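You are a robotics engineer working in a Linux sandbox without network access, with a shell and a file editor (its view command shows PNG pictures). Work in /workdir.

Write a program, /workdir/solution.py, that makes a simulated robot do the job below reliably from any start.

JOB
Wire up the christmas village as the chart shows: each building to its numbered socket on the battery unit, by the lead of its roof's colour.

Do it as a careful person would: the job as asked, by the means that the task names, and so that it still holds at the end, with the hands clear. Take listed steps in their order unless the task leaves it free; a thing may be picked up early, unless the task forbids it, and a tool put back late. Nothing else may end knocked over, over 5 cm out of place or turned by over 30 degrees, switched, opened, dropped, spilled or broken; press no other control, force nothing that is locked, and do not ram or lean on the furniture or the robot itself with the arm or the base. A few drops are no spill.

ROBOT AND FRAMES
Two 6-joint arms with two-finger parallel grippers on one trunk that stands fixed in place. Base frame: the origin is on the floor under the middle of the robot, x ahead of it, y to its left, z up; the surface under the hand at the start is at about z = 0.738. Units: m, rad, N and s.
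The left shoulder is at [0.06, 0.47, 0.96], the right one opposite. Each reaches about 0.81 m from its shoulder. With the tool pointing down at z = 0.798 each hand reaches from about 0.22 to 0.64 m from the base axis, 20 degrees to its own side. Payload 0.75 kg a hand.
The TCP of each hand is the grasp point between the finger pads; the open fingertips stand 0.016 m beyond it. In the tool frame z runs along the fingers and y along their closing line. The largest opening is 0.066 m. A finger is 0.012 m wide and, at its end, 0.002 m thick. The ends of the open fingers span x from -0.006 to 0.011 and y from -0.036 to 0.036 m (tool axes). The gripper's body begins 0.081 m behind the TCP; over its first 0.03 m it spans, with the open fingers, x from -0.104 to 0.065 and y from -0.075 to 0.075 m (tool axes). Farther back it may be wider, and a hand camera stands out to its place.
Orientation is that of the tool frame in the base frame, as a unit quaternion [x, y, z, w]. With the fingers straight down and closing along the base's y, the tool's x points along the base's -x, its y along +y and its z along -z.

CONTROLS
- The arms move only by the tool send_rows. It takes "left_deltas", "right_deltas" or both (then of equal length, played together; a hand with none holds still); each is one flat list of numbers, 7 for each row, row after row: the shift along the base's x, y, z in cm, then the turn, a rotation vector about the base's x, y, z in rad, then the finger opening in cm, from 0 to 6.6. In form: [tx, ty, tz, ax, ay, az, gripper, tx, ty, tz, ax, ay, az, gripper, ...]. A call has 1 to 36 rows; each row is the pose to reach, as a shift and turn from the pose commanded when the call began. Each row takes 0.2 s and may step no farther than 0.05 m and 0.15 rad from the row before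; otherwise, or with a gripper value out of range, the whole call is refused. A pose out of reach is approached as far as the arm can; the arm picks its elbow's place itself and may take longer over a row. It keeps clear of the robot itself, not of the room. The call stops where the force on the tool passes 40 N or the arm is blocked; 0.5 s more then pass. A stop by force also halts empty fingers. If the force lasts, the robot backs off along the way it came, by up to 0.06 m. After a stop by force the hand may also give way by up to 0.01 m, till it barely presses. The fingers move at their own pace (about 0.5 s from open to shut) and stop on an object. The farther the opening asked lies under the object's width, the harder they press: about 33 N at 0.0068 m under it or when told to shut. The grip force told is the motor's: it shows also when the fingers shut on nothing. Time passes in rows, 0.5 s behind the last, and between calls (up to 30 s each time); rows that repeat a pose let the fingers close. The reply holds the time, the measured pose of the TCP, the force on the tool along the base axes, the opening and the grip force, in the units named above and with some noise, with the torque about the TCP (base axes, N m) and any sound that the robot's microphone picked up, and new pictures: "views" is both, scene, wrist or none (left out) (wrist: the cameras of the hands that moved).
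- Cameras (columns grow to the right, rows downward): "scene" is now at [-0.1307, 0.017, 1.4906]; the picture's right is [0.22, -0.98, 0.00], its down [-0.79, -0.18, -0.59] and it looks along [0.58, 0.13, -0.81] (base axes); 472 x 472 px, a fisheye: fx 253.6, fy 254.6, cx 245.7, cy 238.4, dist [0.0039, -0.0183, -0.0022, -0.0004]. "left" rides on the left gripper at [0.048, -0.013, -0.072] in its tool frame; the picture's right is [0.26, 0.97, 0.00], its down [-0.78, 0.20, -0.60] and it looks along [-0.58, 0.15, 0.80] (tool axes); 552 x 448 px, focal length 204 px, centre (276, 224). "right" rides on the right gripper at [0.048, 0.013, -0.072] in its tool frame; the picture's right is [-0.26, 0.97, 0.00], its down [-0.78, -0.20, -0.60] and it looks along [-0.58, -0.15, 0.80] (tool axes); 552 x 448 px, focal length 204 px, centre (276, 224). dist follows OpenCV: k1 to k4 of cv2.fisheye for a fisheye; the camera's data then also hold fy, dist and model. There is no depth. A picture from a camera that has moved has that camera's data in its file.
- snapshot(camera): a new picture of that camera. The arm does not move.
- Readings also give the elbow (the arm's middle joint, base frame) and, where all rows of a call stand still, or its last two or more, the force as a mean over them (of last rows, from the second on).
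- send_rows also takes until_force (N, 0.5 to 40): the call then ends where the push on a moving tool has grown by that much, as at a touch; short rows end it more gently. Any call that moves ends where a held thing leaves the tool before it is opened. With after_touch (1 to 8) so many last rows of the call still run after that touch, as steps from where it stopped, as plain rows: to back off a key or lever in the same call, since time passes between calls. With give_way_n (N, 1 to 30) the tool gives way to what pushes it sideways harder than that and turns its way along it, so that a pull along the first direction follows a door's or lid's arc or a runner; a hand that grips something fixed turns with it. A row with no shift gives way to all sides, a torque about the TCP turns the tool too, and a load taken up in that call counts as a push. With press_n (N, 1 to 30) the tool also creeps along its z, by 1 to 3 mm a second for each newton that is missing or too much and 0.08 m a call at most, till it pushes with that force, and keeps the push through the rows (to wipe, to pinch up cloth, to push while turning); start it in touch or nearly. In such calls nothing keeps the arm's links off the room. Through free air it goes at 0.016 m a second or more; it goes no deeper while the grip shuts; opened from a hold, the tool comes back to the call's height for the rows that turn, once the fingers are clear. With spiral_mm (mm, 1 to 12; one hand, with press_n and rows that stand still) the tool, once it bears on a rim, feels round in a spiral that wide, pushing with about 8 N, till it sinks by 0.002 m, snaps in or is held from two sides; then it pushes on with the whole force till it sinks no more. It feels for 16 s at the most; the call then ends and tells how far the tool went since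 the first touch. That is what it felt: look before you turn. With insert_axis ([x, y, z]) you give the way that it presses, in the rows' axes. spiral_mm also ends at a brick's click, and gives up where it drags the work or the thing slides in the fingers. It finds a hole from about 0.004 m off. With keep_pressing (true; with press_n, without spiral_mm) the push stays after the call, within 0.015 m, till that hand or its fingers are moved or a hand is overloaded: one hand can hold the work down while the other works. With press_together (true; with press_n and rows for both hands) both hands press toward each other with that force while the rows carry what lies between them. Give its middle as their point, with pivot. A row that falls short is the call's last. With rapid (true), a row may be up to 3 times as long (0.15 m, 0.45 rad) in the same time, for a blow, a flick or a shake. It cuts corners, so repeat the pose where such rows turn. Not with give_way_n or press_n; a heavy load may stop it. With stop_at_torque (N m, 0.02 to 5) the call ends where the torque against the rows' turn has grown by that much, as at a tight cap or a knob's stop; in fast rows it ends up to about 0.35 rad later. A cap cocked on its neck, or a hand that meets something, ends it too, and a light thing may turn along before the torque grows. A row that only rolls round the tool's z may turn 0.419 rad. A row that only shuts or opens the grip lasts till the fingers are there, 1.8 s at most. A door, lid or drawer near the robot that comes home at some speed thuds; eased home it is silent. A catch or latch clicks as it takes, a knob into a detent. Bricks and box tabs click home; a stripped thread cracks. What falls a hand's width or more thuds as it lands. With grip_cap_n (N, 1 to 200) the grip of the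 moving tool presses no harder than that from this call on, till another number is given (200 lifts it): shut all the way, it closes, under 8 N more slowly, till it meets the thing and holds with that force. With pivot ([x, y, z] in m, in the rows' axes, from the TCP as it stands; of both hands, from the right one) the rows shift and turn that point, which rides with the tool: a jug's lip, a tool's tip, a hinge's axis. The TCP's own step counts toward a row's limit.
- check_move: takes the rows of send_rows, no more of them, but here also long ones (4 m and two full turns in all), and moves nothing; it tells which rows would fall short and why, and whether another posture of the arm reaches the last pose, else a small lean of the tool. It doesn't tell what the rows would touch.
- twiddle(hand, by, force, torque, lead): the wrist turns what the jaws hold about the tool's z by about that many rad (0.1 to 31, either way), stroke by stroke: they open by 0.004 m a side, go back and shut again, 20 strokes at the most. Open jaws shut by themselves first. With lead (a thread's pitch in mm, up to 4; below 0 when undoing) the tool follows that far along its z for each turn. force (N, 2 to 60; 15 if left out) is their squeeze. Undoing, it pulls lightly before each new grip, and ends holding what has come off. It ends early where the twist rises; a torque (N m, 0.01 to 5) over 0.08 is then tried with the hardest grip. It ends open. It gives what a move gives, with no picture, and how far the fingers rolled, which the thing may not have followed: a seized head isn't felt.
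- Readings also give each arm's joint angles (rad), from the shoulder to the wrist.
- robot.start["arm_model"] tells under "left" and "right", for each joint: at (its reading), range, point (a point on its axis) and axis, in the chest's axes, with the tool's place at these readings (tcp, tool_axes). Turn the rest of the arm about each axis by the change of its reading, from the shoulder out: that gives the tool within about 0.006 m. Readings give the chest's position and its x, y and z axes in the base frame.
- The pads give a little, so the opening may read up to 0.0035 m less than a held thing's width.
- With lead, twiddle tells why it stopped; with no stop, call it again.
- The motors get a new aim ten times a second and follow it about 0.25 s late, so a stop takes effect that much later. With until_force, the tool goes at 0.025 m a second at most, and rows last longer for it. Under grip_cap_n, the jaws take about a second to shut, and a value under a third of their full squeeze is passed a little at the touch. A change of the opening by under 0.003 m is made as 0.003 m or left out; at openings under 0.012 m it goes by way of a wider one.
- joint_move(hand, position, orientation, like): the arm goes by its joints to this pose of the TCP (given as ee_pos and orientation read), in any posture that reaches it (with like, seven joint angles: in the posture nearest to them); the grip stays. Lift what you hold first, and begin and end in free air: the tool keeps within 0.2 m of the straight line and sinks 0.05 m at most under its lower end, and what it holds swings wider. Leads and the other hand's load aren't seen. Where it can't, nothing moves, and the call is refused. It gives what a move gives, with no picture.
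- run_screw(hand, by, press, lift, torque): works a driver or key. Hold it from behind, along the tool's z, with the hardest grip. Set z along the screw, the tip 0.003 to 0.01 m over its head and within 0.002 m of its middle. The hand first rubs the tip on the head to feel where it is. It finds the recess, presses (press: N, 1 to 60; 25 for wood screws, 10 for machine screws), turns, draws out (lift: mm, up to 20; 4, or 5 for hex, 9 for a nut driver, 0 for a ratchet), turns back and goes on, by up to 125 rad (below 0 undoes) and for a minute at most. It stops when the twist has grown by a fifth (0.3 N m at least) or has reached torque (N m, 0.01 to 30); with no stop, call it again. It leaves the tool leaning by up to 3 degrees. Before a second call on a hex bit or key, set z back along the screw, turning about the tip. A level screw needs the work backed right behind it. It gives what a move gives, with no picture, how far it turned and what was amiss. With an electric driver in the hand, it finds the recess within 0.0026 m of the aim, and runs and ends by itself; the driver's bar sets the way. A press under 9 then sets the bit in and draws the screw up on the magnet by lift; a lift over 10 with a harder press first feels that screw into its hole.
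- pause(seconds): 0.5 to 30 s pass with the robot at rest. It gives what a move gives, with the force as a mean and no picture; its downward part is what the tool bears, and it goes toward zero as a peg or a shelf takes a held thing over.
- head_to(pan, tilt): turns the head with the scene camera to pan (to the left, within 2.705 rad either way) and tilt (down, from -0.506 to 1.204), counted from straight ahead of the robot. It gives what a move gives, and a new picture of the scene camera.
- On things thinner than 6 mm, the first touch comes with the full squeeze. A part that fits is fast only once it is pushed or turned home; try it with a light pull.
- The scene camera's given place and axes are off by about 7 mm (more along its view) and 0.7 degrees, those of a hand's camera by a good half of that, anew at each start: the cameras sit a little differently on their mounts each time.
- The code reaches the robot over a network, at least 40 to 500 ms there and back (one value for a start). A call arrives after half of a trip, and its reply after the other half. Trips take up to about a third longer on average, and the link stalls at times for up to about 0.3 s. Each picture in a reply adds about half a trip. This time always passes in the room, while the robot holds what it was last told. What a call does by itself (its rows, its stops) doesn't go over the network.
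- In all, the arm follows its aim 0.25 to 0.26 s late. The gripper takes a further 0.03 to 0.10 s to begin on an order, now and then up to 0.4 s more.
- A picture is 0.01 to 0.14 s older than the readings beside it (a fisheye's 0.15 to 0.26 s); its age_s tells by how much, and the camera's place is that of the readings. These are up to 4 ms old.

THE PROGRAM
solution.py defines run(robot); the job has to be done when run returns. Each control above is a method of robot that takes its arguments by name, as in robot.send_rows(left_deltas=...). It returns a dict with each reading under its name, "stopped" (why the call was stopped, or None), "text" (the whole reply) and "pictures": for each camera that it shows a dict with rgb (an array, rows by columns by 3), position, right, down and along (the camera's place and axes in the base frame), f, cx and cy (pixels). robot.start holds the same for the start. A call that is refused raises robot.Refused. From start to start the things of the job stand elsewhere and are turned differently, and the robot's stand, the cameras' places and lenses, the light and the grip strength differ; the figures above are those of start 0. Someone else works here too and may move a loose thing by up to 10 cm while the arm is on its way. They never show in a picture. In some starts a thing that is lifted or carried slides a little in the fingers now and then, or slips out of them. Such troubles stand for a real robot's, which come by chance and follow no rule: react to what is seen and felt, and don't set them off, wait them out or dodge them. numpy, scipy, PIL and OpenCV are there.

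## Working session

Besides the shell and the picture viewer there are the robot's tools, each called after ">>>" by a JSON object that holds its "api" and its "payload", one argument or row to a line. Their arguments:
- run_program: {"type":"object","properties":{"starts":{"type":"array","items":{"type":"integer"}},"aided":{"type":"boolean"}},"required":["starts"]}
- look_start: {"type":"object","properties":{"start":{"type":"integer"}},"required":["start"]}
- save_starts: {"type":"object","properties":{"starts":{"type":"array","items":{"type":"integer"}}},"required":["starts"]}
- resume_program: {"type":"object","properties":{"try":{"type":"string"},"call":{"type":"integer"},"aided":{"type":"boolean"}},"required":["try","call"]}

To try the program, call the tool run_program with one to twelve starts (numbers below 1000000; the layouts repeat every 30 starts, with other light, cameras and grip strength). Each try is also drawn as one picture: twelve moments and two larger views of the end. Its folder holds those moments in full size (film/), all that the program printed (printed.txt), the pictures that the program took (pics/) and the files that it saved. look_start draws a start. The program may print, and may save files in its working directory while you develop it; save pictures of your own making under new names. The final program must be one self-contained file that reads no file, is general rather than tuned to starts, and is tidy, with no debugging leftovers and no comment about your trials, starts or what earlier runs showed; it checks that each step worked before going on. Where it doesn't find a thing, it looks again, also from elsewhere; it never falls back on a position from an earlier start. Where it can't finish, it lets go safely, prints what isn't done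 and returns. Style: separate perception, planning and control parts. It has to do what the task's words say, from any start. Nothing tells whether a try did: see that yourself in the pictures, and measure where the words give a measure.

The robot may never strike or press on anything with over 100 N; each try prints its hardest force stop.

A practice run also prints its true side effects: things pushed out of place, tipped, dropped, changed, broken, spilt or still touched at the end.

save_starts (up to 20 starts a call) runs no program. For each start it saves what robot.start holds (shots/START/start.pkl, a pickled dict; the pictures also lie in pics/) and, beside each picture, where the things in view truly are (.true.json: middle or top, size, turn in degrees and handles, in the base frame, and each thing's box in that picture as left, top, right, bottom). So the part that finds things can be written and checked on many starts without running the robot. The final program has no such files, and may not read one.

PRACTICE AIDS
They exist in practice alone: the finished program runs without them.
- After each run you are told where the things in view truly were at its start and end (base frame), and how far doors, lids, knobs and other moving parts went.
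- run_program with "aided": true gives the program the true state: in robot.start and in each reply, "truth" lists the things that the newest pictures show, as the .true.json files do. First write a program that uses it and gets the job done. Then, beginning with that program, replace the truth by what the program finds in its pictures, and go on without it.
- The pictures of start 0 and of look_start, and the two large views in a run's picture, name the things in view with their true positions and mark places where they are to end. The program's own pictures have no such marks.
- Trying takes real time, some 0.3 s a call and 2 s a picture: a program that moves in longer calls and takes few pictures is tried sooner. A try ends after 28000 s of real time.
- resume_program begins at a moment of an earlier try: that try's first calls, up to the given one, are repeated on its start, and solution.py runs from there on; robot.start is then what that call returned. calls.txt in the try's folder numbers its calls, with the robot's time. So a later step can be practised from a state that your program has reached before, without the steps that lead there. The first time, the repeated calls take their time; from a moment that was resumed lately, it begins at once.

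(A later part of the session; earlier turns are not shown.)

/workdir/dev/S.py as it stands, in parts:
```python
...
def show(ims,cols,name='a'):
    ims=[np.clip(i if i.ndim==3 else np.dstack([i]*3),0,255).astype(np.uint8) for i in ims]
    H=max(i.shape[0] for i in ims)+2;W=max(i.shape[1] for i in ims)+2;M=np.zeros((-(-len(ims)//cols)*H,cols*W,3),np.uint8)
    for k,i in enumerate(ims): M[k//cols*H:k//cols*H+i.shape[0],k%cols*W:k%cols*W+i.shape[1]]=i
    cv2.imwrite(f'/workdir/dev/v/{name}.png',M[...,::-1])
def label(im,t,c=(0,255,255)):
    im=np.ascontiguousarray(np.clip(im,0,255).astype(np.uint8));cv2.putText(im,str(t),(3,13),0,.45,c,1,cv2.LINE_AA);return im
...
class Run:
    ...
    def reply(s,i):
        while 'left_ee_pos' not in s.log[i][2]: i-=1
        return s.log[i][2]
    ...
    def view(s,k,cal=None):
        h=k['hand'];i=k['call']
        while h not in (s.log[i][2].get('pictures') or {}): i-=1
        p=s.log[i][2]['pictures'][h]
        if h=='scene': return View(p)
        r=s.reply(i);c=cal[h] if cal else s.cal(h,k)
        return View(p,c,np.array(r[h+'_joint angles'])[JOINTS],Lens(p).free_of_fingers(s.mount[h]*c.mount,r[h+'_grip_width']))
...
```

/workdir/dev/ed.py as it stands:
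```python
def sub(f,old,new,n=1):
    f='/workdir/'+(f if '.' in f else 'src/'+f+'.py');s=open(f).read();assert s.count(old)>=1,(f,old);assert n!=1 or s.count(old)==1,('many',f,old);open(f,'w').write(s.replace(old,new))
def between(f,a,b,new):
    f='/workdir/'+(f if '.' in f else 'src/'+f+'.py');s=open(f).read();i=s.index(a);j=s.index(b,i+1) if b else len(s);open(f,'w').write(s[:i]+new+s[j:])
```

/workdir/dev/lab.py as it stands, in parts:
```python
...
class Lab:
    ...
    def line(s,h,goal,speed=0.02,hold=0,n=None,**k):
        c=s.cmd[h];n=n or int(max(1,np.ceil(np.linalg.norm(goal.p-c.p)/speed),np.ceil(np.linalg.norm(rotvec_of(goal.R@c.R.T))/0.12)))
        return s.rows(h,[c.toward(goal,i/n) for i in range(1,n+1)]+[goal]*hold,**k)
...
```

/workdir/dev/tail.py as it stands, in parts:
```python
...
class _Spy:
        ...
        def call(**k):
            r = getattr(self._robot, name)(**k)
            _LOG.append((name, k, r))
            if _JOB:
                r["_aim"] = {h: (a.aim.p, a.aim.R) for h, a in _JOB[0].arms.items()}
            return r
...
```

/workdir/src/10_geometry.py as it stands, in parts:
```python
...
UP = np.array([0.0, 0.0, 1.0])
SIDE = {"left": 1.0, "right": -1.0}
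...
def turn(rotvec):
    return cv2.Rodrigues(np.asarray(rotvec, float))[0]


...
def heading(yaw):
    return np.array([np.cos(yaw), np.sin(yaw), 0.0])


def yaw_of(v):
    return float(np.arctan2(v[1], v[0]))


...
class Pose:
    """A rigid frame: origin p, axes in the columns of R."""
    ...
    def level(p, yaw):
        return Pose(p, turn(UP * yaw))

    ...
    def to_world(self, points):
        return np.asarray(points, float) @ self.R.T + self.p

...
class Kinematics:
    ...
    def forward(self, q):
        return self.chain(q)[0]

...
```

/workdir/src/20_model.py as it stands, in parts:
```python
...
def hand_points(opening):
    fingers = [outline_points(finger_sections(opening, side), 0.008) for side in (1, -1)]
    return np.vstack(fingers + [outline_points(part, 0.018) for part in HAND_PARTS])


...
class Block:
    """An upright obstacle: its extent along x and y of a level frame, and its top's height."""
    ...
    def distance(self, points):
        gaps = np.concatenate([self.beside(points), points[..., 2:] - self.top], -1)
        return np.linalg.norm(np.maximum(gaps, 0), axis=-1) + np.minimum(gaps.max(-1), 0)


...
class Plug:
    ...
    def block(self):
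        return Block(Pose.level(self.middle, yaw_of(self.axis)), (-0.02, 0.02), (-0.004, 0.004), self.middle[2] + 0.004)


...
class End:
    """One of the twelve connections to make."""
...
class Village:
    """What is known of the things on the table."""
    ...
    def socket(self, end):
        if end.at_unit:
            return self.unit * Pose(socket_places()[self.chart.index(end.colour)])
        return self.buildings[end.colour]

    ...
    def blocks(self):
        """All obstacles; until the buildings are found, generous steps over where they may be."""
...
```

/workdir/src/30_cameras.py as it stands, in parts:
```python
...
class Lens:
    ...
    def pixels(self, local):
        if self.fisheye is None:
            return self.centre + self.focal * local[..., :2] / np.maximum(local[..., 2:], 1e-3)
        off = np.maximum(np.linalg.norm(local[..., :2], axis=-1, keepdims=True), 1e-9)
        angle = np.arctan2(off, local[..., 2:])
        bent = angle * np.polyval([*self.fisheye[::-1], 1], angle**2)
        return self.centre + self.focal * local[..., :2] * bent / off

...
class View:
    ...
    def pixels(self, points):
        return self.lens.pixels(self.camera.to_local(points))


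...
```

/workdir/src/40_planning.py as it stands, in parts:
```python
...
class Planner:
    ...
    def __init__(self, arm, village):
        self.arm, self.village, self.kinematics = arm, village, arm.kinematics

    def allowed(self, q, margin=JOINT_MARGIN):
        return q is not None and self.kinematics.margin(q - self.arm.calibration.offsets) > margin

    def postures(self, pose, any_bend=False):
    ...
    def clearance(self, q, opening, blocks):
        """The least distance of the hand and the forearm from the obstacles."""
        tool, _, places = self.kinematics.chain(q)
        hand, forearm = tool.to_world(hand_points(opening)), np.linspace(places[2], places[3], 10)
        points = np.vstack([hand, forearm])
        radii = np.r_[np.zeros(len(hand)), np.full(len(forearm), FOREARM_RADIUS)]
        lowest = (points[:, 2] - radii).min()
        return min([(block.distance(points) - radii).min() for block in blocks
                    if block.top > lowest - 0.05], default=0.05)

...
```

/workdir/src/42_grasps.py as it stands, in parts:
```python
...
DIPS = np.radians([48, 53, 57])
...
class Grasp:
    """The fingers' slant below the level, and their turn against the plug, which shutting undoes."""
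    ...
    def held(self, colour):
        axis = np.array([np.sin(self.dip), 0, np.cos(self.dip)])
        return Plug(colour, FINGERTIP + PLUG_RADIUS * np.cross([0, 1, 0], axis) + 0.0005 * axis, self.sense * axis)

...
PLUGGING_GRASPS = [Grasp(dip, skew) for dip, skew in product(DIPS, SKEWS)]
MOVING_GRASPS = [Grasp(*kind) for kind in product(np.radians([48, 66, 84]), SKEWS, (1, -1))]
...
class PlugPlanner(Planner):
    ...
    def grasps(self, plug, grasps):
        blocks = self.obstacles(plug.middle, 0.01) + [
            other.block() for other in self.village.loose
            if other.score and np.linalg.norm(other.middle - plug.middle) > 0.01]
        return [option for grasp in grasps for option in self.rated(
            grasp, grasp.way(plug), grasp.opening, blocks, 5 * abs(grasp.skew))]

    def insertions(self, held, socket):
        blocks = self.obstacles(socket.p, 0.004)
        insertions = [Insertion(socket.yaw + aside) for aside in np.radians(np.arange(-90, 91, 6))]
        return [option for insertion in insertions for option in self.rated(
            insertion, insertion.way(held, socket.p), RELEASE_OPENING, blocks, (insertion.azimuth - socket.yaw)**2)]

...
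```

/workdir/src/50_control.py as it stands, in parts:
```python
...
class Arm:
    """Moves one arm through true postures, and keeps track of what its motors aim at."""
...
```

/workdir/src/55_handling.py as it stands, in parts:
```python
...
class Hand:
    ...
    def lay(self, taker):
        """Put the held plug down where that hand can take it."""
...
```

View /workdir/dev/v/a.png

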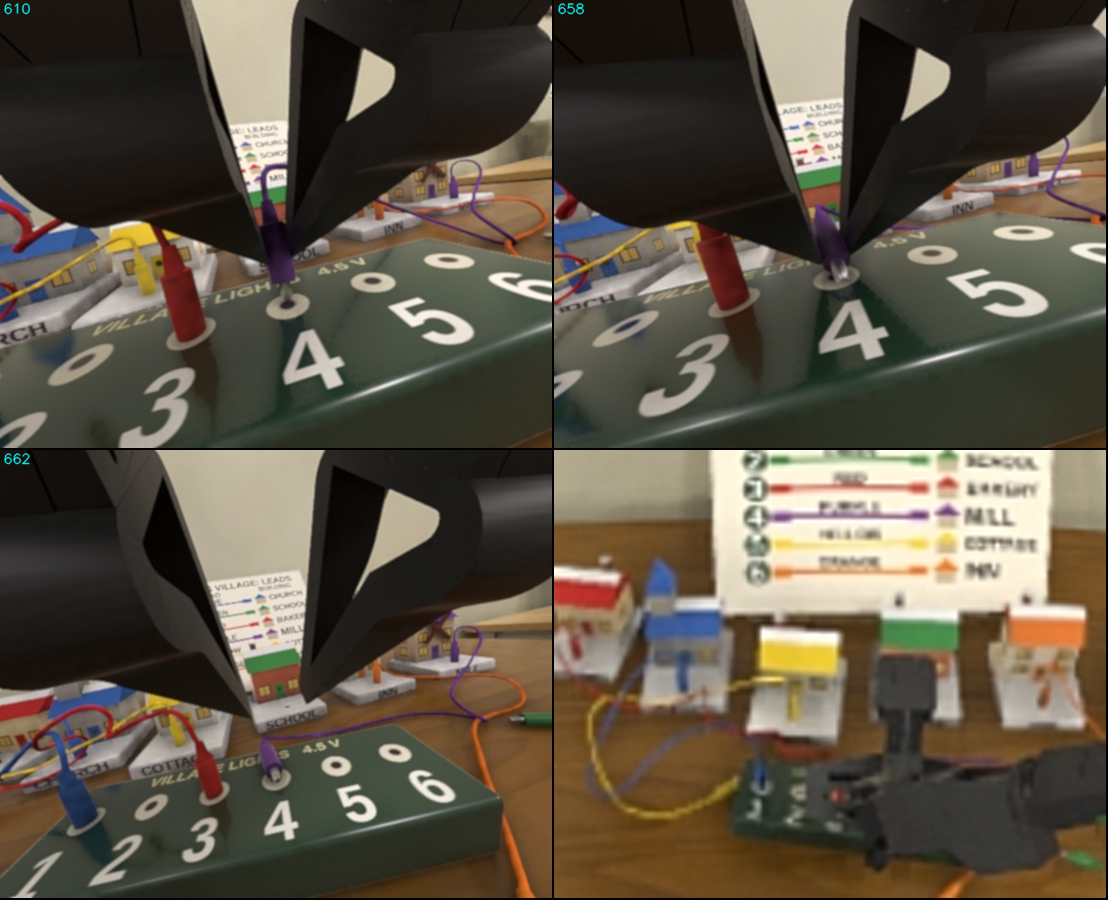

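```bash
cd /workdir/dev && cat > t.py <<'E'
from S import *
def tl(R,i,col,h):
    r=R.log[i][2];p=np.array(R.reply(i)[h+'_ee_pos'])
    T=sorted([t for t in r.get('truth') or [] if t['name']==col+' plug'],key=lambda t:np.linalg.norm(t['centre']-p));return T[0]['tilt'] if T else None
for s in (30,31,33,35):
    R=Run(f'022_start{s}');line=[]
    for k in R.kept:
        if k['kind']=='pick': line=[f"p{tl(R,k['call'],k['plug'].colour,k['hand'])}"]
        if k['kind']=='held': line.append(str(tl(R,k['call'],k['held'].colour,k['hand'])))
        if k['kind']=='landed': print(s,k['call'],' '.join(line),end=' | ')
    print()
E
python3 t.py; grep -vE "glide|held" ../runs/022_start30/notes.txt | awk -F'[][ ]' '$2>655 && $2<706' | cut -c1-170; cat > t2.py <<'E'
from S import *
R=Run('022_start30')
ks=[k for k in R.kept if 655<k['call']<700 and k['kind'] in ('leads','pick','held')]
show([label(R.view(k).rgb,(k['kind'],k['call'])) for k in ks[:6]],3)
E
python3 t2.py
```

```text
30 130 p90 90 1 1 1 1 | 30 192 p86 87 3 3 3 3 | 30 294 p90 89 1 1 1 1 | 30 390 p90 90 0 1 1 0 | 30 440 p90 90 1 1 1 0 | 30 540 p86 85 4 4 4 5 | 30 587 p90 89 1 1 1 1 | 30 636 p90 89 0 1 0 0 | 30 715 p90 90 1 1 1 1 | 30 778 p90 89 1 1 1 1 | 30 826 p90 89 1 1 1 0 | 30 899 pNone None 2 2 3 2 | 30 1001 pNone None 1 1 1 1 | 30 1101 p90 90 1 1 1 1 | 30 1186 p90 90 0 0 0 0 | 
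31 131 p90 90 1 1 0 0 | 31 194 p90 90 1 1 0 0 | 31 246 p90 90 1 1 0 0 | 31 291 p90 89 0 0 0 0 | 31 393 p88 90 0 0 0 0 | 31 443 p90 90 1 1 1 0 | 31 488 p90 90 1 1 1 0 | 31 555 p90 89 1 1 1 1 | 31 602 p90 90 1 1 1 1 | 31 718 p90 90 0 0 0 1 | 31 782 p90 90 1 1 1 0 | 31 874 p90 90 2 1 1 0 | 
33 141 p90 90 1 1 1 2 | 33 238 p90 90 1 1 1 1 | 33 288 p90 90 1 1 1 1 | 33 337 p90 90 1 1 1 1 | 33 382 p90 89 0 0 0 1 | 33 464 p88 87 2 2 2 2 | 33 566 p90 88 1 1 1 1 | 33 610 p90 2 2 1 1 8 | 33 692 p90 88 0 0 1 1 | 33 741 p90 85 2 2 2 2 | 
35 130 p90 90 1 1 1 0 | 35 228 p89 93 7 6 6 6 | 35 282 p90 89 1 1 1 0 | 35 333 p90 89 0 1 1 0 | 35 380 p90 89 0 0 0 0 | 35 425 p90 89 0 1 0 0 | 35 490 p90 89 1 1 1 0 | 35 591 p89 89 1 1 1 6 | 35 679 p90 89 0 0 0 1 | 35 743 p90 89 2 1 1 1 | 35 809 p0 0 0 0 0 1 | 35 858 p90 90 0 1 1 0 | 35 912 p90 90 2 2 2 1 | 
[657 1142.1]  go right 2 [ -7. -22. 114.   0.  88.  -7.]
[659 1146.9]  go left 1 [12. 20. 94. 19. 59. 54.]
[661 None]  plugs at [0.5078 0.2395] [('blue', 0.86), ('blue', 0.26), ('yellow', 1.0), ('orange', 0.32)]
[661 None] PICK left Plug(colour='blue', middle=array([0.5147, 0.2431, 0.7459]), axis=array([-0.9255, -0.3787,  0.    ]), score=0.0) [66.  0.] 0.0
[665 1162.3]  go left 1 [ 38.  32.  98. -32.  42. -98.]
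[666 None]   refound [-6.9 -3.3  0. ] 4.6 0.83
[668 None]   refound [0.1 0.1 0. ] 0.7 0.67
[673 1172.6]   shut 0.0106 25.4 [0.4 3.5 1.5]
[675 None] LAY left Plug(colour='blue', middle=array([0.428 , 0.2676, 0.7459]), axis=array([-0.766 , -0.6428,  0.    ]), score=1.0)
[677 1179.6]  go left 1 [ 45.  25. 110. -33.  48. -72.]
[688 1197.8]  go left 1 [ 47.   7. 112. -19.  54. -71.]
[690 None]  plugs at [0.428  0.2676] [('blue', 1.0), ('yellow', 1.0), ('yellow', 0.57), ('orange', 0.31)]
[690 None] PICK left Plug(colour='blue', middle=array([0.4293, 0.2672, 0.7459]), axis=array([-0.8727, -0.4883,  0.    ]), score=0.0) [53.  0.] 2.869983869883195
[693 1212.5]  go left 2 [14. 48. 72. 24. 89. 36.]
[694 None]   refound [-1.4 -0.1  0. ] 0.1 1.0
[696 None]   refound [-0.6  0.1  0. ] 0.5 1.0
[701 1223.1]   shut 0.0106 27.9 [-0.1  0.6  3. ]
[703 None] INSERT blue lead at the battery unit [0.4138 0.1566 0.7759] 26 0.8659885736857238
[705 1232.2]  go left 3 [ 67.  32.  98. -58.  69. 126.]
```

View /workdir/dev/v/a.png

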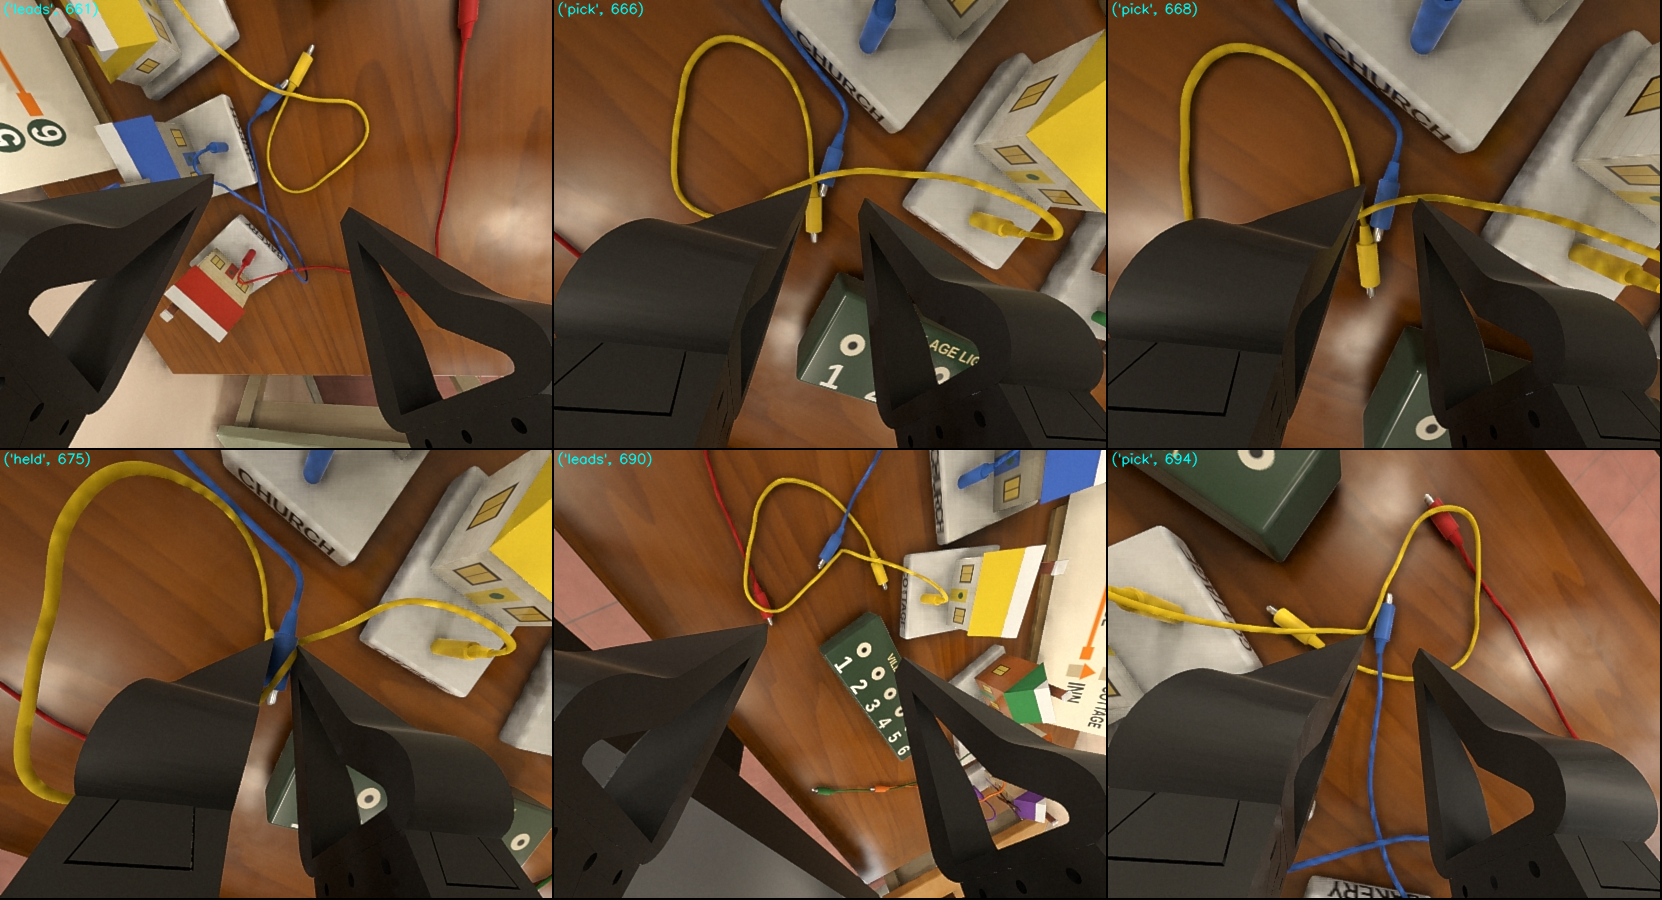

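```bash
cd /workdir/runs; awk -F'[][ ]' '$2>600 && $2<612' 022_start33/notes.txt | cut -c1-130;  awk -F'[][ ]' '$2>584 && $2<592' 022_start35/notes.txt | cut -c1-130;  awk -F'[][ ]' '$2>682 && $2<693' 022_start33/notes.txt | cut -c1-130; grep -h "shut" 022_*/notes.txt | awk '{print $4}' | sort | uniq -c | tr '\n' ' '
```

```text
[601 950.9]  go right 2 [ 72.  32.  95. -55.  60. 114.]
[602 None]   held [ 4.1 -0.6 12.6] 45.4 0.38
[602 None]   hole [-0.   0.2  0. ] [382.2 -76.1 767.7]
[603 952.8]   glide 0.0 [ 42.8  -2.7 -12. ] [-3.8 -2.7 -5.4] [-1.11, -2.54, 0.39] 
[604 None]   held [ 4.1 -0.6 12.6] 45.4 0.34
[604 None]   hole [-0.6  0.1  0. ] [380.7 -75.8 768.8]
[605 954.5]   glide 0.0 [  8.3   2.1 -26.5] [-3.7 -2.8 -5.2] [-0.87, -2.0, 0.93] 
[606 None]   held [ 4.3 -0.4 12.8] 45.4 0.33
[606 None]   hole [-0.6 -0.1  0. ] [381.5 -76.1 767.9]
[607 956.0]   glide 0.0 [ 4.4  2.3 -3.4] [-3.7 -2.3 -3.6] [-1.34, -2.67, 2.08] 
[608 957.6]   glide 0.0 [ 3.7  2.3 -3. ] [-0.7 -1.3  2.4] [-3.43, -3.81, 8.48] 
[609 958.7]   glide 3.365624984521139 [0. 0. 0.] [-0.1  0.1 -0.1] [-0.34, 1.67, 12.18] 
[610 None]   held [ 3.9 -0.1 12.4] 45.4 0.37
[610 None]   LANDED [ 5.6 -1.   0.2] [ 5.  -1.3 -0. ]
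[611 960.8]   glide 0.0 [-5.7  2.   6. ] [-3.   0.4 -1.9] [1.28, 2.21, -1.9] 
[585 985.8]   glide 0.0 [  6.6  -0.2 -30.6] [ 0.  -0.8 -1.6] [-1.77, 2.34, 0.93] 
[586 None]   held [ 2.1  0.2 10.7] 47.3 0.38
[586 None]   hole [-0.7 -0.2  0. ] [484.2  88.  781.7]
[587 987.7]   glide 0.0 [ 1.4  1.4 -7.8] [-0.3  1.5 -0.3] [0.28, -0.57, 0.75] 
[588 989.2]   glide 0.0 [ 0.3 -1.5 -3. ] [-0.6  1.9  0.4] [-3.47, 3.89, 3.62] 
[589 990.7]   glide 0.0 [ 0.6 -1.9 -3. ] [0.6 0.9 2.6] [-3.75, 4.49, 5.25] 
[590 992.0]   glide 2.932279564278388 [0. 0. 0.] [ 0.2 -0.  -0.2] [2.16, -1.28, 6.06] 
[591 None]   held [ 2.2  0.8 10.7] 47.3 0.42
[591 None]   LANDED [7.  1.7 0.5] [ 7.6  1.8 -0. ]
[683 1085.6]  go left 5 [ 76.  50.  61. -50.  54.  85.]
[684 None]   held [ 3.3 -1.  11.8] 46.0 0.41
[684 None]   hole [-1.4 -3.8  0. ] [ 373.8 -119.5  767.7]
[685 1087.4]   glide 0.0 [ 40.  -18.3  -7.7] [ -3.3   5.8 -10.2] [-1.58, 4.96, 0.64] 
[686 None]   held [ 3.3 -1.  11.8] 46.0 0.44
[686 None]   hole [-0.   0.2  0. ] [ 373.4 -119.3  768. ]
[687 1089.2]   glide 0.0 [  8.6  -7.2 -22.5] [ -4.8   4.  -11.4] [-1.86, 4.96, 1.29] 
[688 None]   held [ 3.2 -0.9 11.7] 46.0 0.36
[688 None]   hole [1.3 0.6 0. ] [ 371.4 -118.5  769.6]
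[689 1090.7]   glide 0.0 [ 2.8 -3.3  4.9] [-2.7  1.6 -6.1] [-1.49, 2.09, 2.67] 
[690 1092.3]   glide 0.0 [ 2.7 -1.6 -3. ] [-2.8  1.   2.9] [-5.83, 8.22, 9.42] 
[691 1093.4]   glide 2.1169640439010955 [0. 0. 0.] [-1.3  0.3 -0.7] [-0.09, -3.32, 9.49] 
[692 None]   held [ 3.3 -1.  11.8] 46.0 0.39
[692 None]   LANDED [ 2.4  0.6 -3. ] [-4.  -0.1 -0. ]
      5 0.0099      14 0.0101      14 0.0102       6 0.0104       8 0.0105       7 0.0106       2 0.0109 
```

```bash
cd /workdir/dev && cat > kv.py <<'E'
"""kv.py RUN call [call...] : kept views (upright for insertion views)"""
from S import *
R=Run(sys.argv[1]);ims=[]
for c in map(int,sys.argv[2:]):
    while not R.log[c][2].get('pictures'): c-=1
    n,p=list(R.log[c][2]['pictures'].items())[0];im=p['rgb']
    if n=='scene': im=cv2.resize(im[120:330,105:365],(552,448),interpolation=cv2.INTER_CUBIC)
    elif p['down'][2]>.5: im=im[::-1,::-1]
    ims.append(label(im,c))
show(ims,2 if len(ims) in (2,4) else 3)
E
python3 kv.py 022_start35 573 586 591 642
```

```text
(no output)
```

View /workdir/dev/v/a.png

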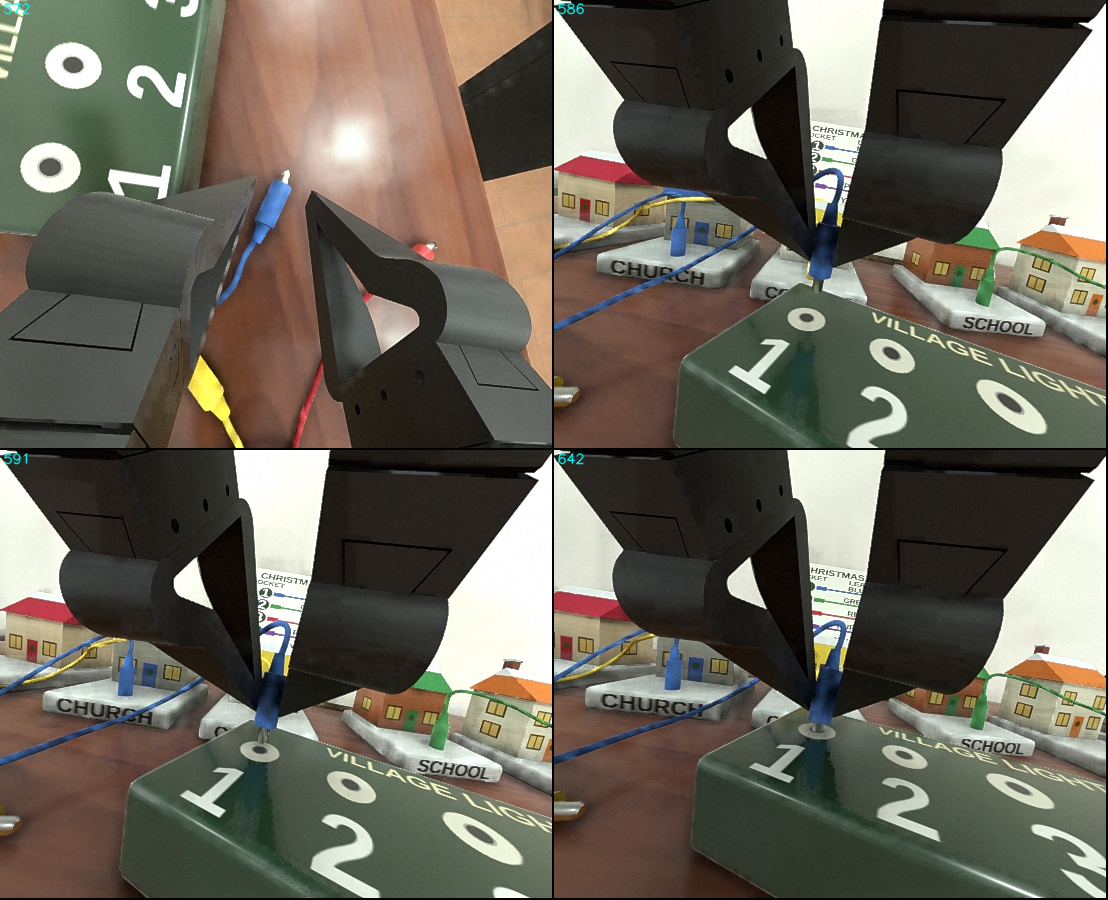

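```bash
cd /workdir/dev; grep -E "plugs at|PICK|refound" ../runs/022_start30/notes.txt | awk -F'[][ ]' '$2>1018 && $2<1170' | cut -c1-200; grep -E "plugs at|PICK|refound" ../runs/022_start31/notes.txt | awk -F'[][ ]' '$2>660 && $2<690' | cut -c1-200; cat > t2.py <<'E'
from S import *
ims=[]
for n,cs in (('022_start30',(1025,1041,1144)),('022_start31',(667,671,683))):
    R=Run(n)
    for c in cs:
        k=[k for k in R.kept if k['call']<=c and k['kind'] in('leads','pick')][-1];v=R.view(k);im=label(v.rgb,(k['kind'],k['call']))
        for p in (k['found'] if k['kind']=='leads' else [k['plug']]):
            cv2.circle(im,tuple(v.pixels(p.middle).astype(int)),22,(0,255,255),1)
        ims.append(im)
show(ims,3)
E
python3 t2.py
```

```text
[1025 None]  plugs at [0.4648 0.2183] [('yellow', 0.22), ('orange', 0.27), ('orange', 0.31)]
[1033 None]  plugs at [0.5056 0.1499] []
[1036 None]  plugs at [0.458  0.2076] [('yellow', 0.3), ('orange', 0.23)]
[1036 None] PICK left Plug(colour='yellow', middle=array([0.4571, 0.2246, 0.7459]), axis=array([ 0.8292, -0.5589,  0.    ]), score=0.0) [48. 13.] 4.67154894773734
[1051 None]  plugs at [ 0.3771 -0.1081] [('green', 1.0)]
[1051 None] PICK right Plug(colour='green', middle=array([ 0.3781, -0.108 ,  0.7459]), axis=array([-0.9015, -0.4328, -0.    ]), score=0.0) [84.  0.] 0.0
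[1056 None]   refound [-0.3 -0.2  0. ] 0.1 1.0
[1058 None]   refound [-0.6 -0.   0. ] 0.3 1.0
[1077 None]  plugs at [ 0.328  -0.1224] [('green', 1.0)]
[1077 None] PICK right Plug(colour='green', middle=array([ 0.326 , -0.1253,  0.7459]), axis=array([-0.9945, -0.1046,  0.    ]), score=0.0) [48.  0.] 3.0616327035806035
[1081 None]   refound [-1.1  0.2  0. ] 1.0 0.75
[1083 None]   refound [ 0.4 -0.   0. ] 1.2 1.0
[1141 None]  plugs at [0.4571 0.2246] [('orange', 0.43), ('orange', 0.27)]
[1144 None]  plugs at [0.458  0.2076] [('yellow', 0.24), ('orange', 0.28), ('orange', 0.31), ('orange', 0.28)]
[1152 None]  plugs at [0.5071 0.1505] []
[1155 None]  plugs at [0.458  0.2076] [('orange', 0.3), ('red', 0.21)]
[1158 None]  plugs at [0.558  0.2076] [('orange', 0.27)]
[1161 None]  plugs at [0.458  0.0576] [('yellow', 0.3), ('yellow', 0.79), ('red', 0.45), ('blue', 0.26)]
[1161 None] PICK left Plug(colour='yellow', middle=array([0.4652, 0.2199, 0.7459]), axis=array([ 0.8359, -0.5489,  0.    ]), score=0.0) [ 48. -26.] 4.71322159346207
[1165 None]   refound [-0.4 -1.8  0. ] 3.2 0.85
[1167 None]   refound [-0.1  0.5  0. ] 1.5 0.67
[667 None]  plugs at [ 0.4358 -0.3263] [('purple', 0.58)]
[667 None] PICK right Plug(colour='purple', middle=array([ 0.4363, -0.3283,  0.7483]), axis=array([0.2307, 0.973 , 0.    ]), score=0.0) [48.  0.] 2.2386293517421194
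[679 None]  plugs at [ 0.4363 -0.3283] [('purple', 0.3)]
[679 None] PICK right Plug(colour='purple', middle=array([ 0.4379, -0.3252,  0.7483]), axis=array([ 0.2796,  0.9601, -0.    ]), score=0.0) [48.  0.] 2.2486347930474073
```

View /workdir/dev/v/a.png

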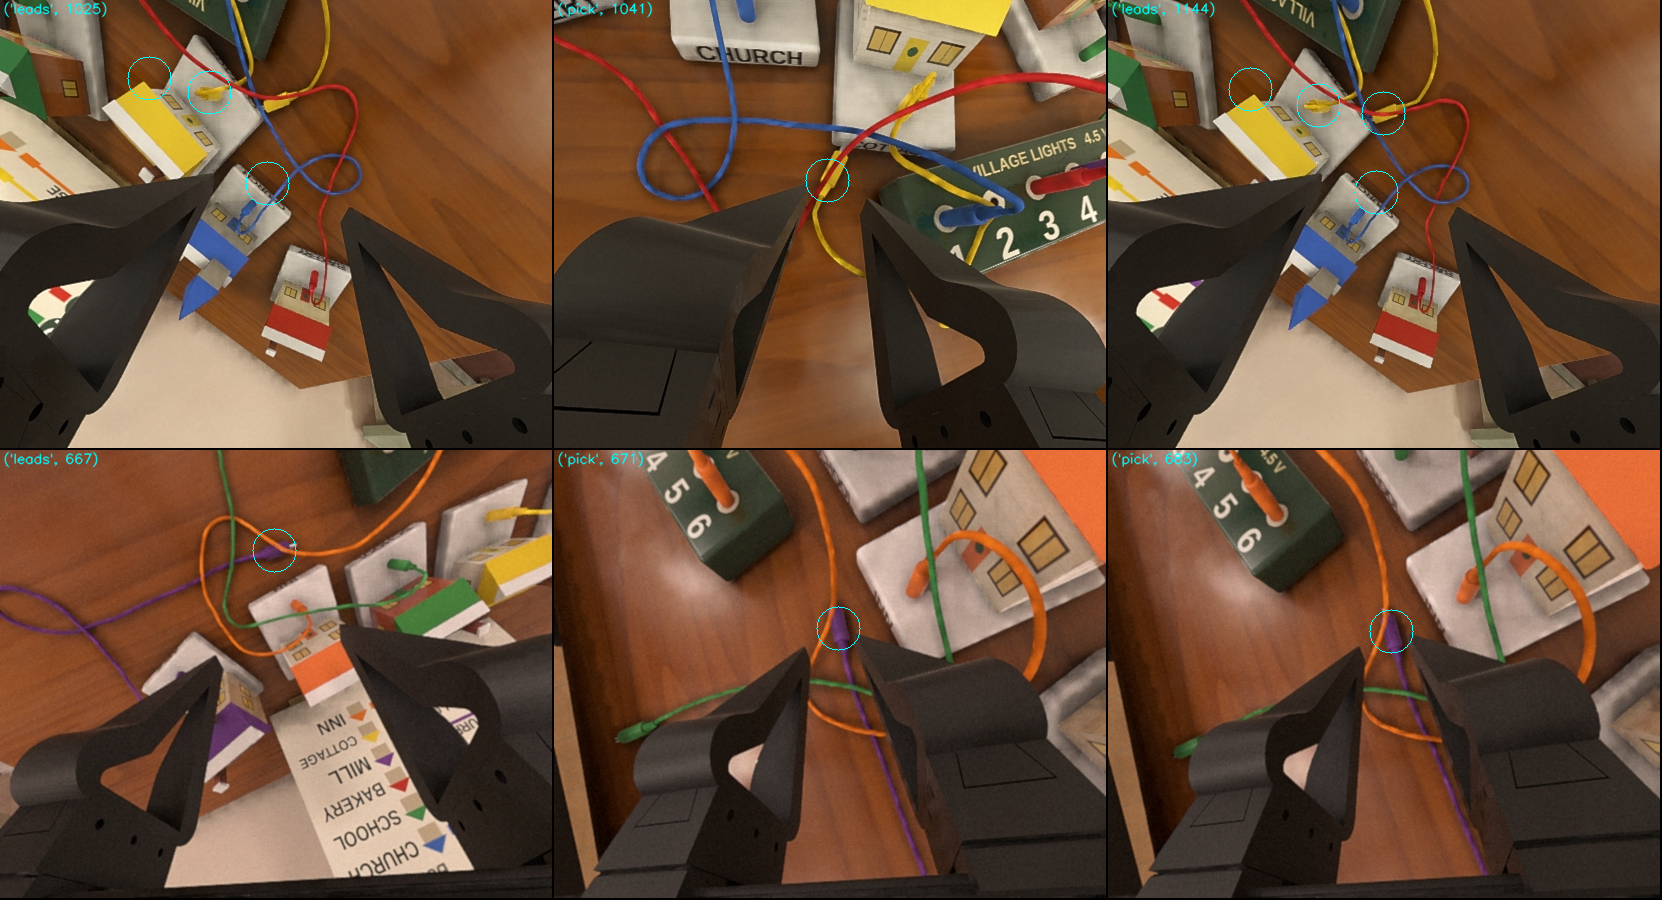

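```bash
cd /workdir/dev && cat > e.py <<'E'
from ed import *
f='40_planning'
sub(f,'''        self.arm, self.village, self.kinematics = arm, village, arm.kinematics
''','''        self.arm, self.village, self.kinematics = arm, village, arm.kinematics
        shoulder = Pose(self.kinematics.shoulder)
        self.body = [Block(shoulder, (-1, 0.123), (-2, 2), shoulder.p[2] - 0.128),      # the plate under the arms
                     Block(shoulder, (-0.1, 0.1), (-0.11, 0.11), shoulder.p[2] + 0.04)]
''')
sub(f,'''        return min([(block.distance(points) - radii).min() for block in blocks
                    if block.top > lowest - 0.05], default=0.05)''','''        read = self.kinematics.forward(q - self.arm.calibration.offsets).to_world(hand_points(opening))
        return min([(block.distance(points) - radii).min() for block in blocks if block.top > lowest - 0.05]
                   + [2 * block.distance(read).min() for block in self.body] + [0.05])''')
E
python3 e.py; python3 - <<'E'
import pickle
L=pickle.load(open('/workdir/dev/lay.pkl','rb'));print(type(L),len(L));print(L[0])
E
cat mklay.py | head -30; ls ../shots | wc -l
```

```text
<class 'dict'> 18
{'run': '016_start0', 'plugs': {'red': [(array([0.287, 0.242, 0.744]), np.float64(4.39822971502571)), (array([0.323, 0.231, 0.744]), np.float64(4.39822971502571))], 'blue': [(array([0.289, 0.14 , 0.744]), np.float64(4.6774823953448035)), (array([0.328, 0.138, 0.744]), np.float64(4.6774823953448035))], 'yellow': [(array([0.438, 0.239, 0.744]), np.float64(4.642575810304916)), (array([0.474, 0.236, 0.744]), np.float64(4.642575810304916))], 'green': [(array([ 0.246, -0.078,  0.744]), np.float64(1.9722220547535925)), (array([ 0.281, -0.064,  0.744]), np.float64(1.9722220547535925))], 'orange': [(array([ 0.339, -0.164,  0.744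]), np.float64(1.3089969389957472)), (array([ 0.38 , -0.17 ,  0.744]), np.float64(1.4835298641951802))], 'purple': [(array([ 0.455, -0.153,  0.744]), np.float64(2.007128639793479)), (array([ 0.421, -0.168,  0.744]), np.float64(2.007128639793479))]}, 'holes': {'green': (array([ 0.53774781, -0.04269487,  0.756     ]), np.float64(0.29670597283903605)), 'orange': (array([ 0.53902437, -0.16960402,  0.756     ]), np.float64(-0.03490658503988659)), 'yellow': (array([0.53205482, 0.12890656, 0.756     ]), np.float64(0.05235987755982989)), 'blue': (array([0.56809744, 0.26479026, 0.756     ]), np.float64(-0.06981317007977318)), 'purple': (array([ 0.53509744, -0.31779026,  0.756     ]), np.float64(0.06981317007977318)), 'red': (array([0.60097589, 0.4065233 , 0.756     ]), 0.4188790204786391)}, 'unit': (array([0.41996107, 0.05855669, 0.774     ]), np.float64(0.13962634015954636)), 'table': 0.738, 'chart': {'name': 'wiring chart', 'centre': [0.789, 0.011, 0.872], 'size': [0.42, 0.19, 0.269], 'yaw': -96.0, 'tilt': 0, 'foot_top_z': [0.738, 1.007]}}
import sys;sys.path.insert(0,'/workdir/dev')
from S import *
names=['013_start1']+[f'014_start{i}' for i in (2,3,4,6,7,8,9,10,11,12)]+['015_start5']+[f'016_start{i}' for i in (0,14,15,16,23,26)]
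COL=dict(bakery='red',church='blue',cottage='yellow',school='green',inn='orange',mill='purple')
L={}
for n in names:
    r=Run(n);T=r.truth();s=int(n.split('start')[1]);d=dict(run=n,plugs={},holes={})
    v=r.kept[-1]['village'];d['unit']=(v.unit.p,v.unit.yaw);d['table']=v.table
    for k,t in T.items():
        if 'plug' in k: d['plugs'][k.split()[0]]=[(np.array(u['centre']),np.radians(u['yaw']+90)) for u in t]; d['table']=min(u['foot_top_z'][0] for u in t)+.0005 if 'red' in k else d['table']
        elif k.startswith('model'):
            yaw=np.radians(t['yaw']+90);p=np.array(t['centre'])-heading(yaw)*0.04;p[2]=t['foot_top_z'][0]+.018;d['holes'][COL[k.split()[1]]]=(p,yaw)
        elif k.startswith('battery'):
            yaw=np.radians(t['yaw']+90);p=np.array(t['centre'])+heading(yaw)*0.004;p[2]=t['foot_top_z'][1];d['unit']=(p,yaw)
        elif 'chart' in k: d['chart']=t
    for k in r.of('houses'):
        view=r.view(k);vv=k['village']
        for b in find_buildings(view,np.r_[vv.unit.p[0]+.12,0,vv.table+.018],.14,.55):
            if all(np.linalg.norm(b.frame.p-p)>.04 for p,_ in d['holes'].values()):
                hue=cv2.cvtColor(b.roof[None,None].astype(np.float32),cv2.COLOR_RGB2HSV)[0,0,0]
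                c=min(dict(red=0,orange=26,yellow=55,green=128,blue=220,purple=290).items(),key=lambda kv:abs((hue-kv[1]+180)%360-180))[0]
                d['holes'].setdefault(c,(b.frame.p,b.frame.yaw))
    L[s]=d;print(s,len(d['holes']),[len(p) for p in d['plugs'].values()],d['unit'][0],round(np.degrees(d['unit'][1])),d.get('chart',{}).get('centre'),d.get('chart',{}).get('yaw'))
pickle.dump(L,open('/workdir/dev/lay.pkl','wb'))
30
```

```bash
cd /workdir/dev && cat > plan.py <<'E'
from S import *
L=pickle.load(open('/workdir/dev/lay.pkl','rb'))
class Rb: start=pickle.load(open('/workdir/shots/0/start.pkl','rb'))
CH=['blue','green','red','purple','yellow','orange']
def setup(s):
    d=L[s];v=Village(d['table'],Pose.level(*d['unit']),{c:Pose.level(*h) for c,h in d['holes'].items()},CH)
    v.loose=[Plug(c,p,heading(y),1.) for c,l in d['plugs'].items() for p,y in l]
    return v,{h:PlugPlanner(Arm(Rb,h),v) for h in SIDE}
def icost(v,P,e):
    if e.colour not in v.buildings: return -1
    return min([o.cost for p in P.values() for o in p.insertions(Grasp(DIPS[0]).held(e.colour),v.socket(e))],default=99)
E
cat > t.py <<'E'
from plan import *
B=lambda c:End(c,False);U=lambda c:End(c,True)
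for s in sorted(L):
    v,P=setup(s);out=[]
    for seq,e in (([],B('green')),([B('yellow'),B('orange'),U('purple')],B('green')),([B('yellow'),B('orange'),U('orange')],B('green')),([B('yellow'),B('orange'),U('yellow'),U('purple'),U('orange')],B('green')),
                  ([],B('yellow')),([B('green'),U('purple')],B('yellow')),([B('green'),B('purple'),U('yellow'),U('purple')],B('orange')),([B('yellow'),B('red'),U('red'),U('green')],B('blue'))):
        v.seated={x for x in seq if x.colour in v.buildings};out.append(icost(v,P,e))
    v.seated=set();g=[]
    for p in v.loose:
        c=min([o.cost for q in P.values() for o in q.grasps(p,PLUGGING_GRASPS)],default=99)
        if c>6: g.append(f"{p.colour[:2]}{p.middle[:2]}{c:.0f}/{min([o.cost for q in P.values() for o in q.grasps(p,MOVING_GRASPS)],default=99):.0f}")
    print(s,' '.join(f'{c:2.0f}' for c in out),'|',' '.join(g))
E
python3 t.py
```

```text
0  0  0  4  4  0  0  0  0 | 
1  0  0  1  3  0  0  0  0 | 
2  2  2  2  2  0  0  0  0 | 
3  0  0  0  0  0  0  0  0 | 
4  0  0  0  2  0  0  0  0 | 
5  0  0  0  0  0  0  0 -1 | 
6  0  0  0  0  0  0  0  0 | 
7  0  0  0  0  1  1  0  0 | 
8  0  2  0  2  0  0  0  0 | 
9  0  0  0  0  0  0  0  0 | gr[ 0.22 -0.25]99/99
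10  0  0  1  3  0  0  0  0 | 
11  0  0  1  5  0  0  0  0 | or[ 0.25 -0.1 ]6/1
12  0  3  1 99  0  0  0  0 | 
14  0  1  1  1  0  0  0  0 | 
15  0  2  0  3  2  2  0  0 | 
16  0  2  4  4  0  0  0  0 | 
23  0  0  0  1  0  0  0  0 | 
26  0  0  7  7  0  0  0  0 | ye[0.54 0.2 ]99/99
```

```bash
cd /workdir/dev && cat > t.py <<'E'
from plan import *
@dataclass
class G2(Grasp):
    lean: float=0.
    def pose(s,plug,back=0.,up=0.):
        p=Grasp.pose(s,plug);r=turn(plug.axis*s.lean);q=Grasp.pose(s,plug,back,up)
        return Pose(plug.middle+r@(p.p-plug.middle)+q.p-p.p+UP*.012*abs(s.lean),r@p.R)
sets={'now':MOVING_GRASPS,'skew':[Grasp(*k) for k in product(np.radians([48,66,84]),np.radians([39,-39]),(1,-1))],
 'lean':[G2(*k) for k in product(np.radians([66,84]),[0],(1,-1),np.radians([18,-18]))]}
def best(P,p,S): return min([o.cost for q in P.values() for o in q.grasps(p,S)],default=99)
for s,c in ((9,'green'),(26,'yellow'),(1,'red')):
    v,P=setup(s)
    for p in v.loose:
        if p.colour==c: print(s,p.middle,round(np.degrees(yaw_of(p.axis))),{n:round(best(P,p,S)) for n,S in sets.items()})
    if s==26: print({c:f.p for c,f in v.buildings.items()})
v,P=setup(3);v.loose=[];rng=np.random.default_rng(0);print(v.table)
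for x in (.2,.22,.24,.27,.48):
    res=[]
    while len(res)<24:
        p=Plug('red',np.array([x,rng.uniform(-.45,.45),v.table+.006]),heading(rng.uniform(0,6.3)),1.)
        if min(b.distance(p.middle) for b in v.blocks()[1:])>.015: res.append([best(P,p,S)<99 for S in sets.values()])
    r=np.array(res);print(x,r.mean(0),(r[:,0]|r[:,1]).mean(),(r[:,0]|r[:,2]).mean(),r.any(1).mean())
E
python3 t.py
```

```text
9 [ 0.22 -0.25  0.75] 88 {'now': 99, 'skew': 4, 'lean': 0}
9 [ 0.26 -0.25  0.75] 88 {'now': 0, 'skew': 3, 'lean': 0}
26 [0.5  0.21 0.74] -90 {'now': 0, 'skew': 4, 'lean': 0}
26 [0.54 0.2  0.74] -90 {'now': 99, 'skew': 99, 'lean': 4}
{'green': array([ 0.6 , -0.05,  0.75]), 'orange': array([ 0.59, -0.22,  0.75]), 'yellow': array([0.62, 0.09, 0.75]), 'purple': array([ 0.62, -0.35,  0.75]), 'blue': array([0.58, 0.23, 0.75]), 'red': array([0.61, 0.35, 0.75])}
1 [0.22 0.07 0.75] -99 {'now': 5, 'skew': 4, 'lean': 0}
1 [0.26 0.07 0.75] -99 {'now': 0, 'skew': 3, 'lean': 0}
0.746
0.2 [0.67 0.67 0.46] 0.7083333333333334 0.7083333333333334 0.75
0.22 [0.67 0.75 0.75] 0.75 0.75 0.75
0.24 [0.88 0.88 0.88] 0.875 0.875 0.875
0.27 [1. 1. 1.] 1.0 1.0 1.0
0.48 [0.96 1.   0.96] 1.0 0.9583333333333334 1.0
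```

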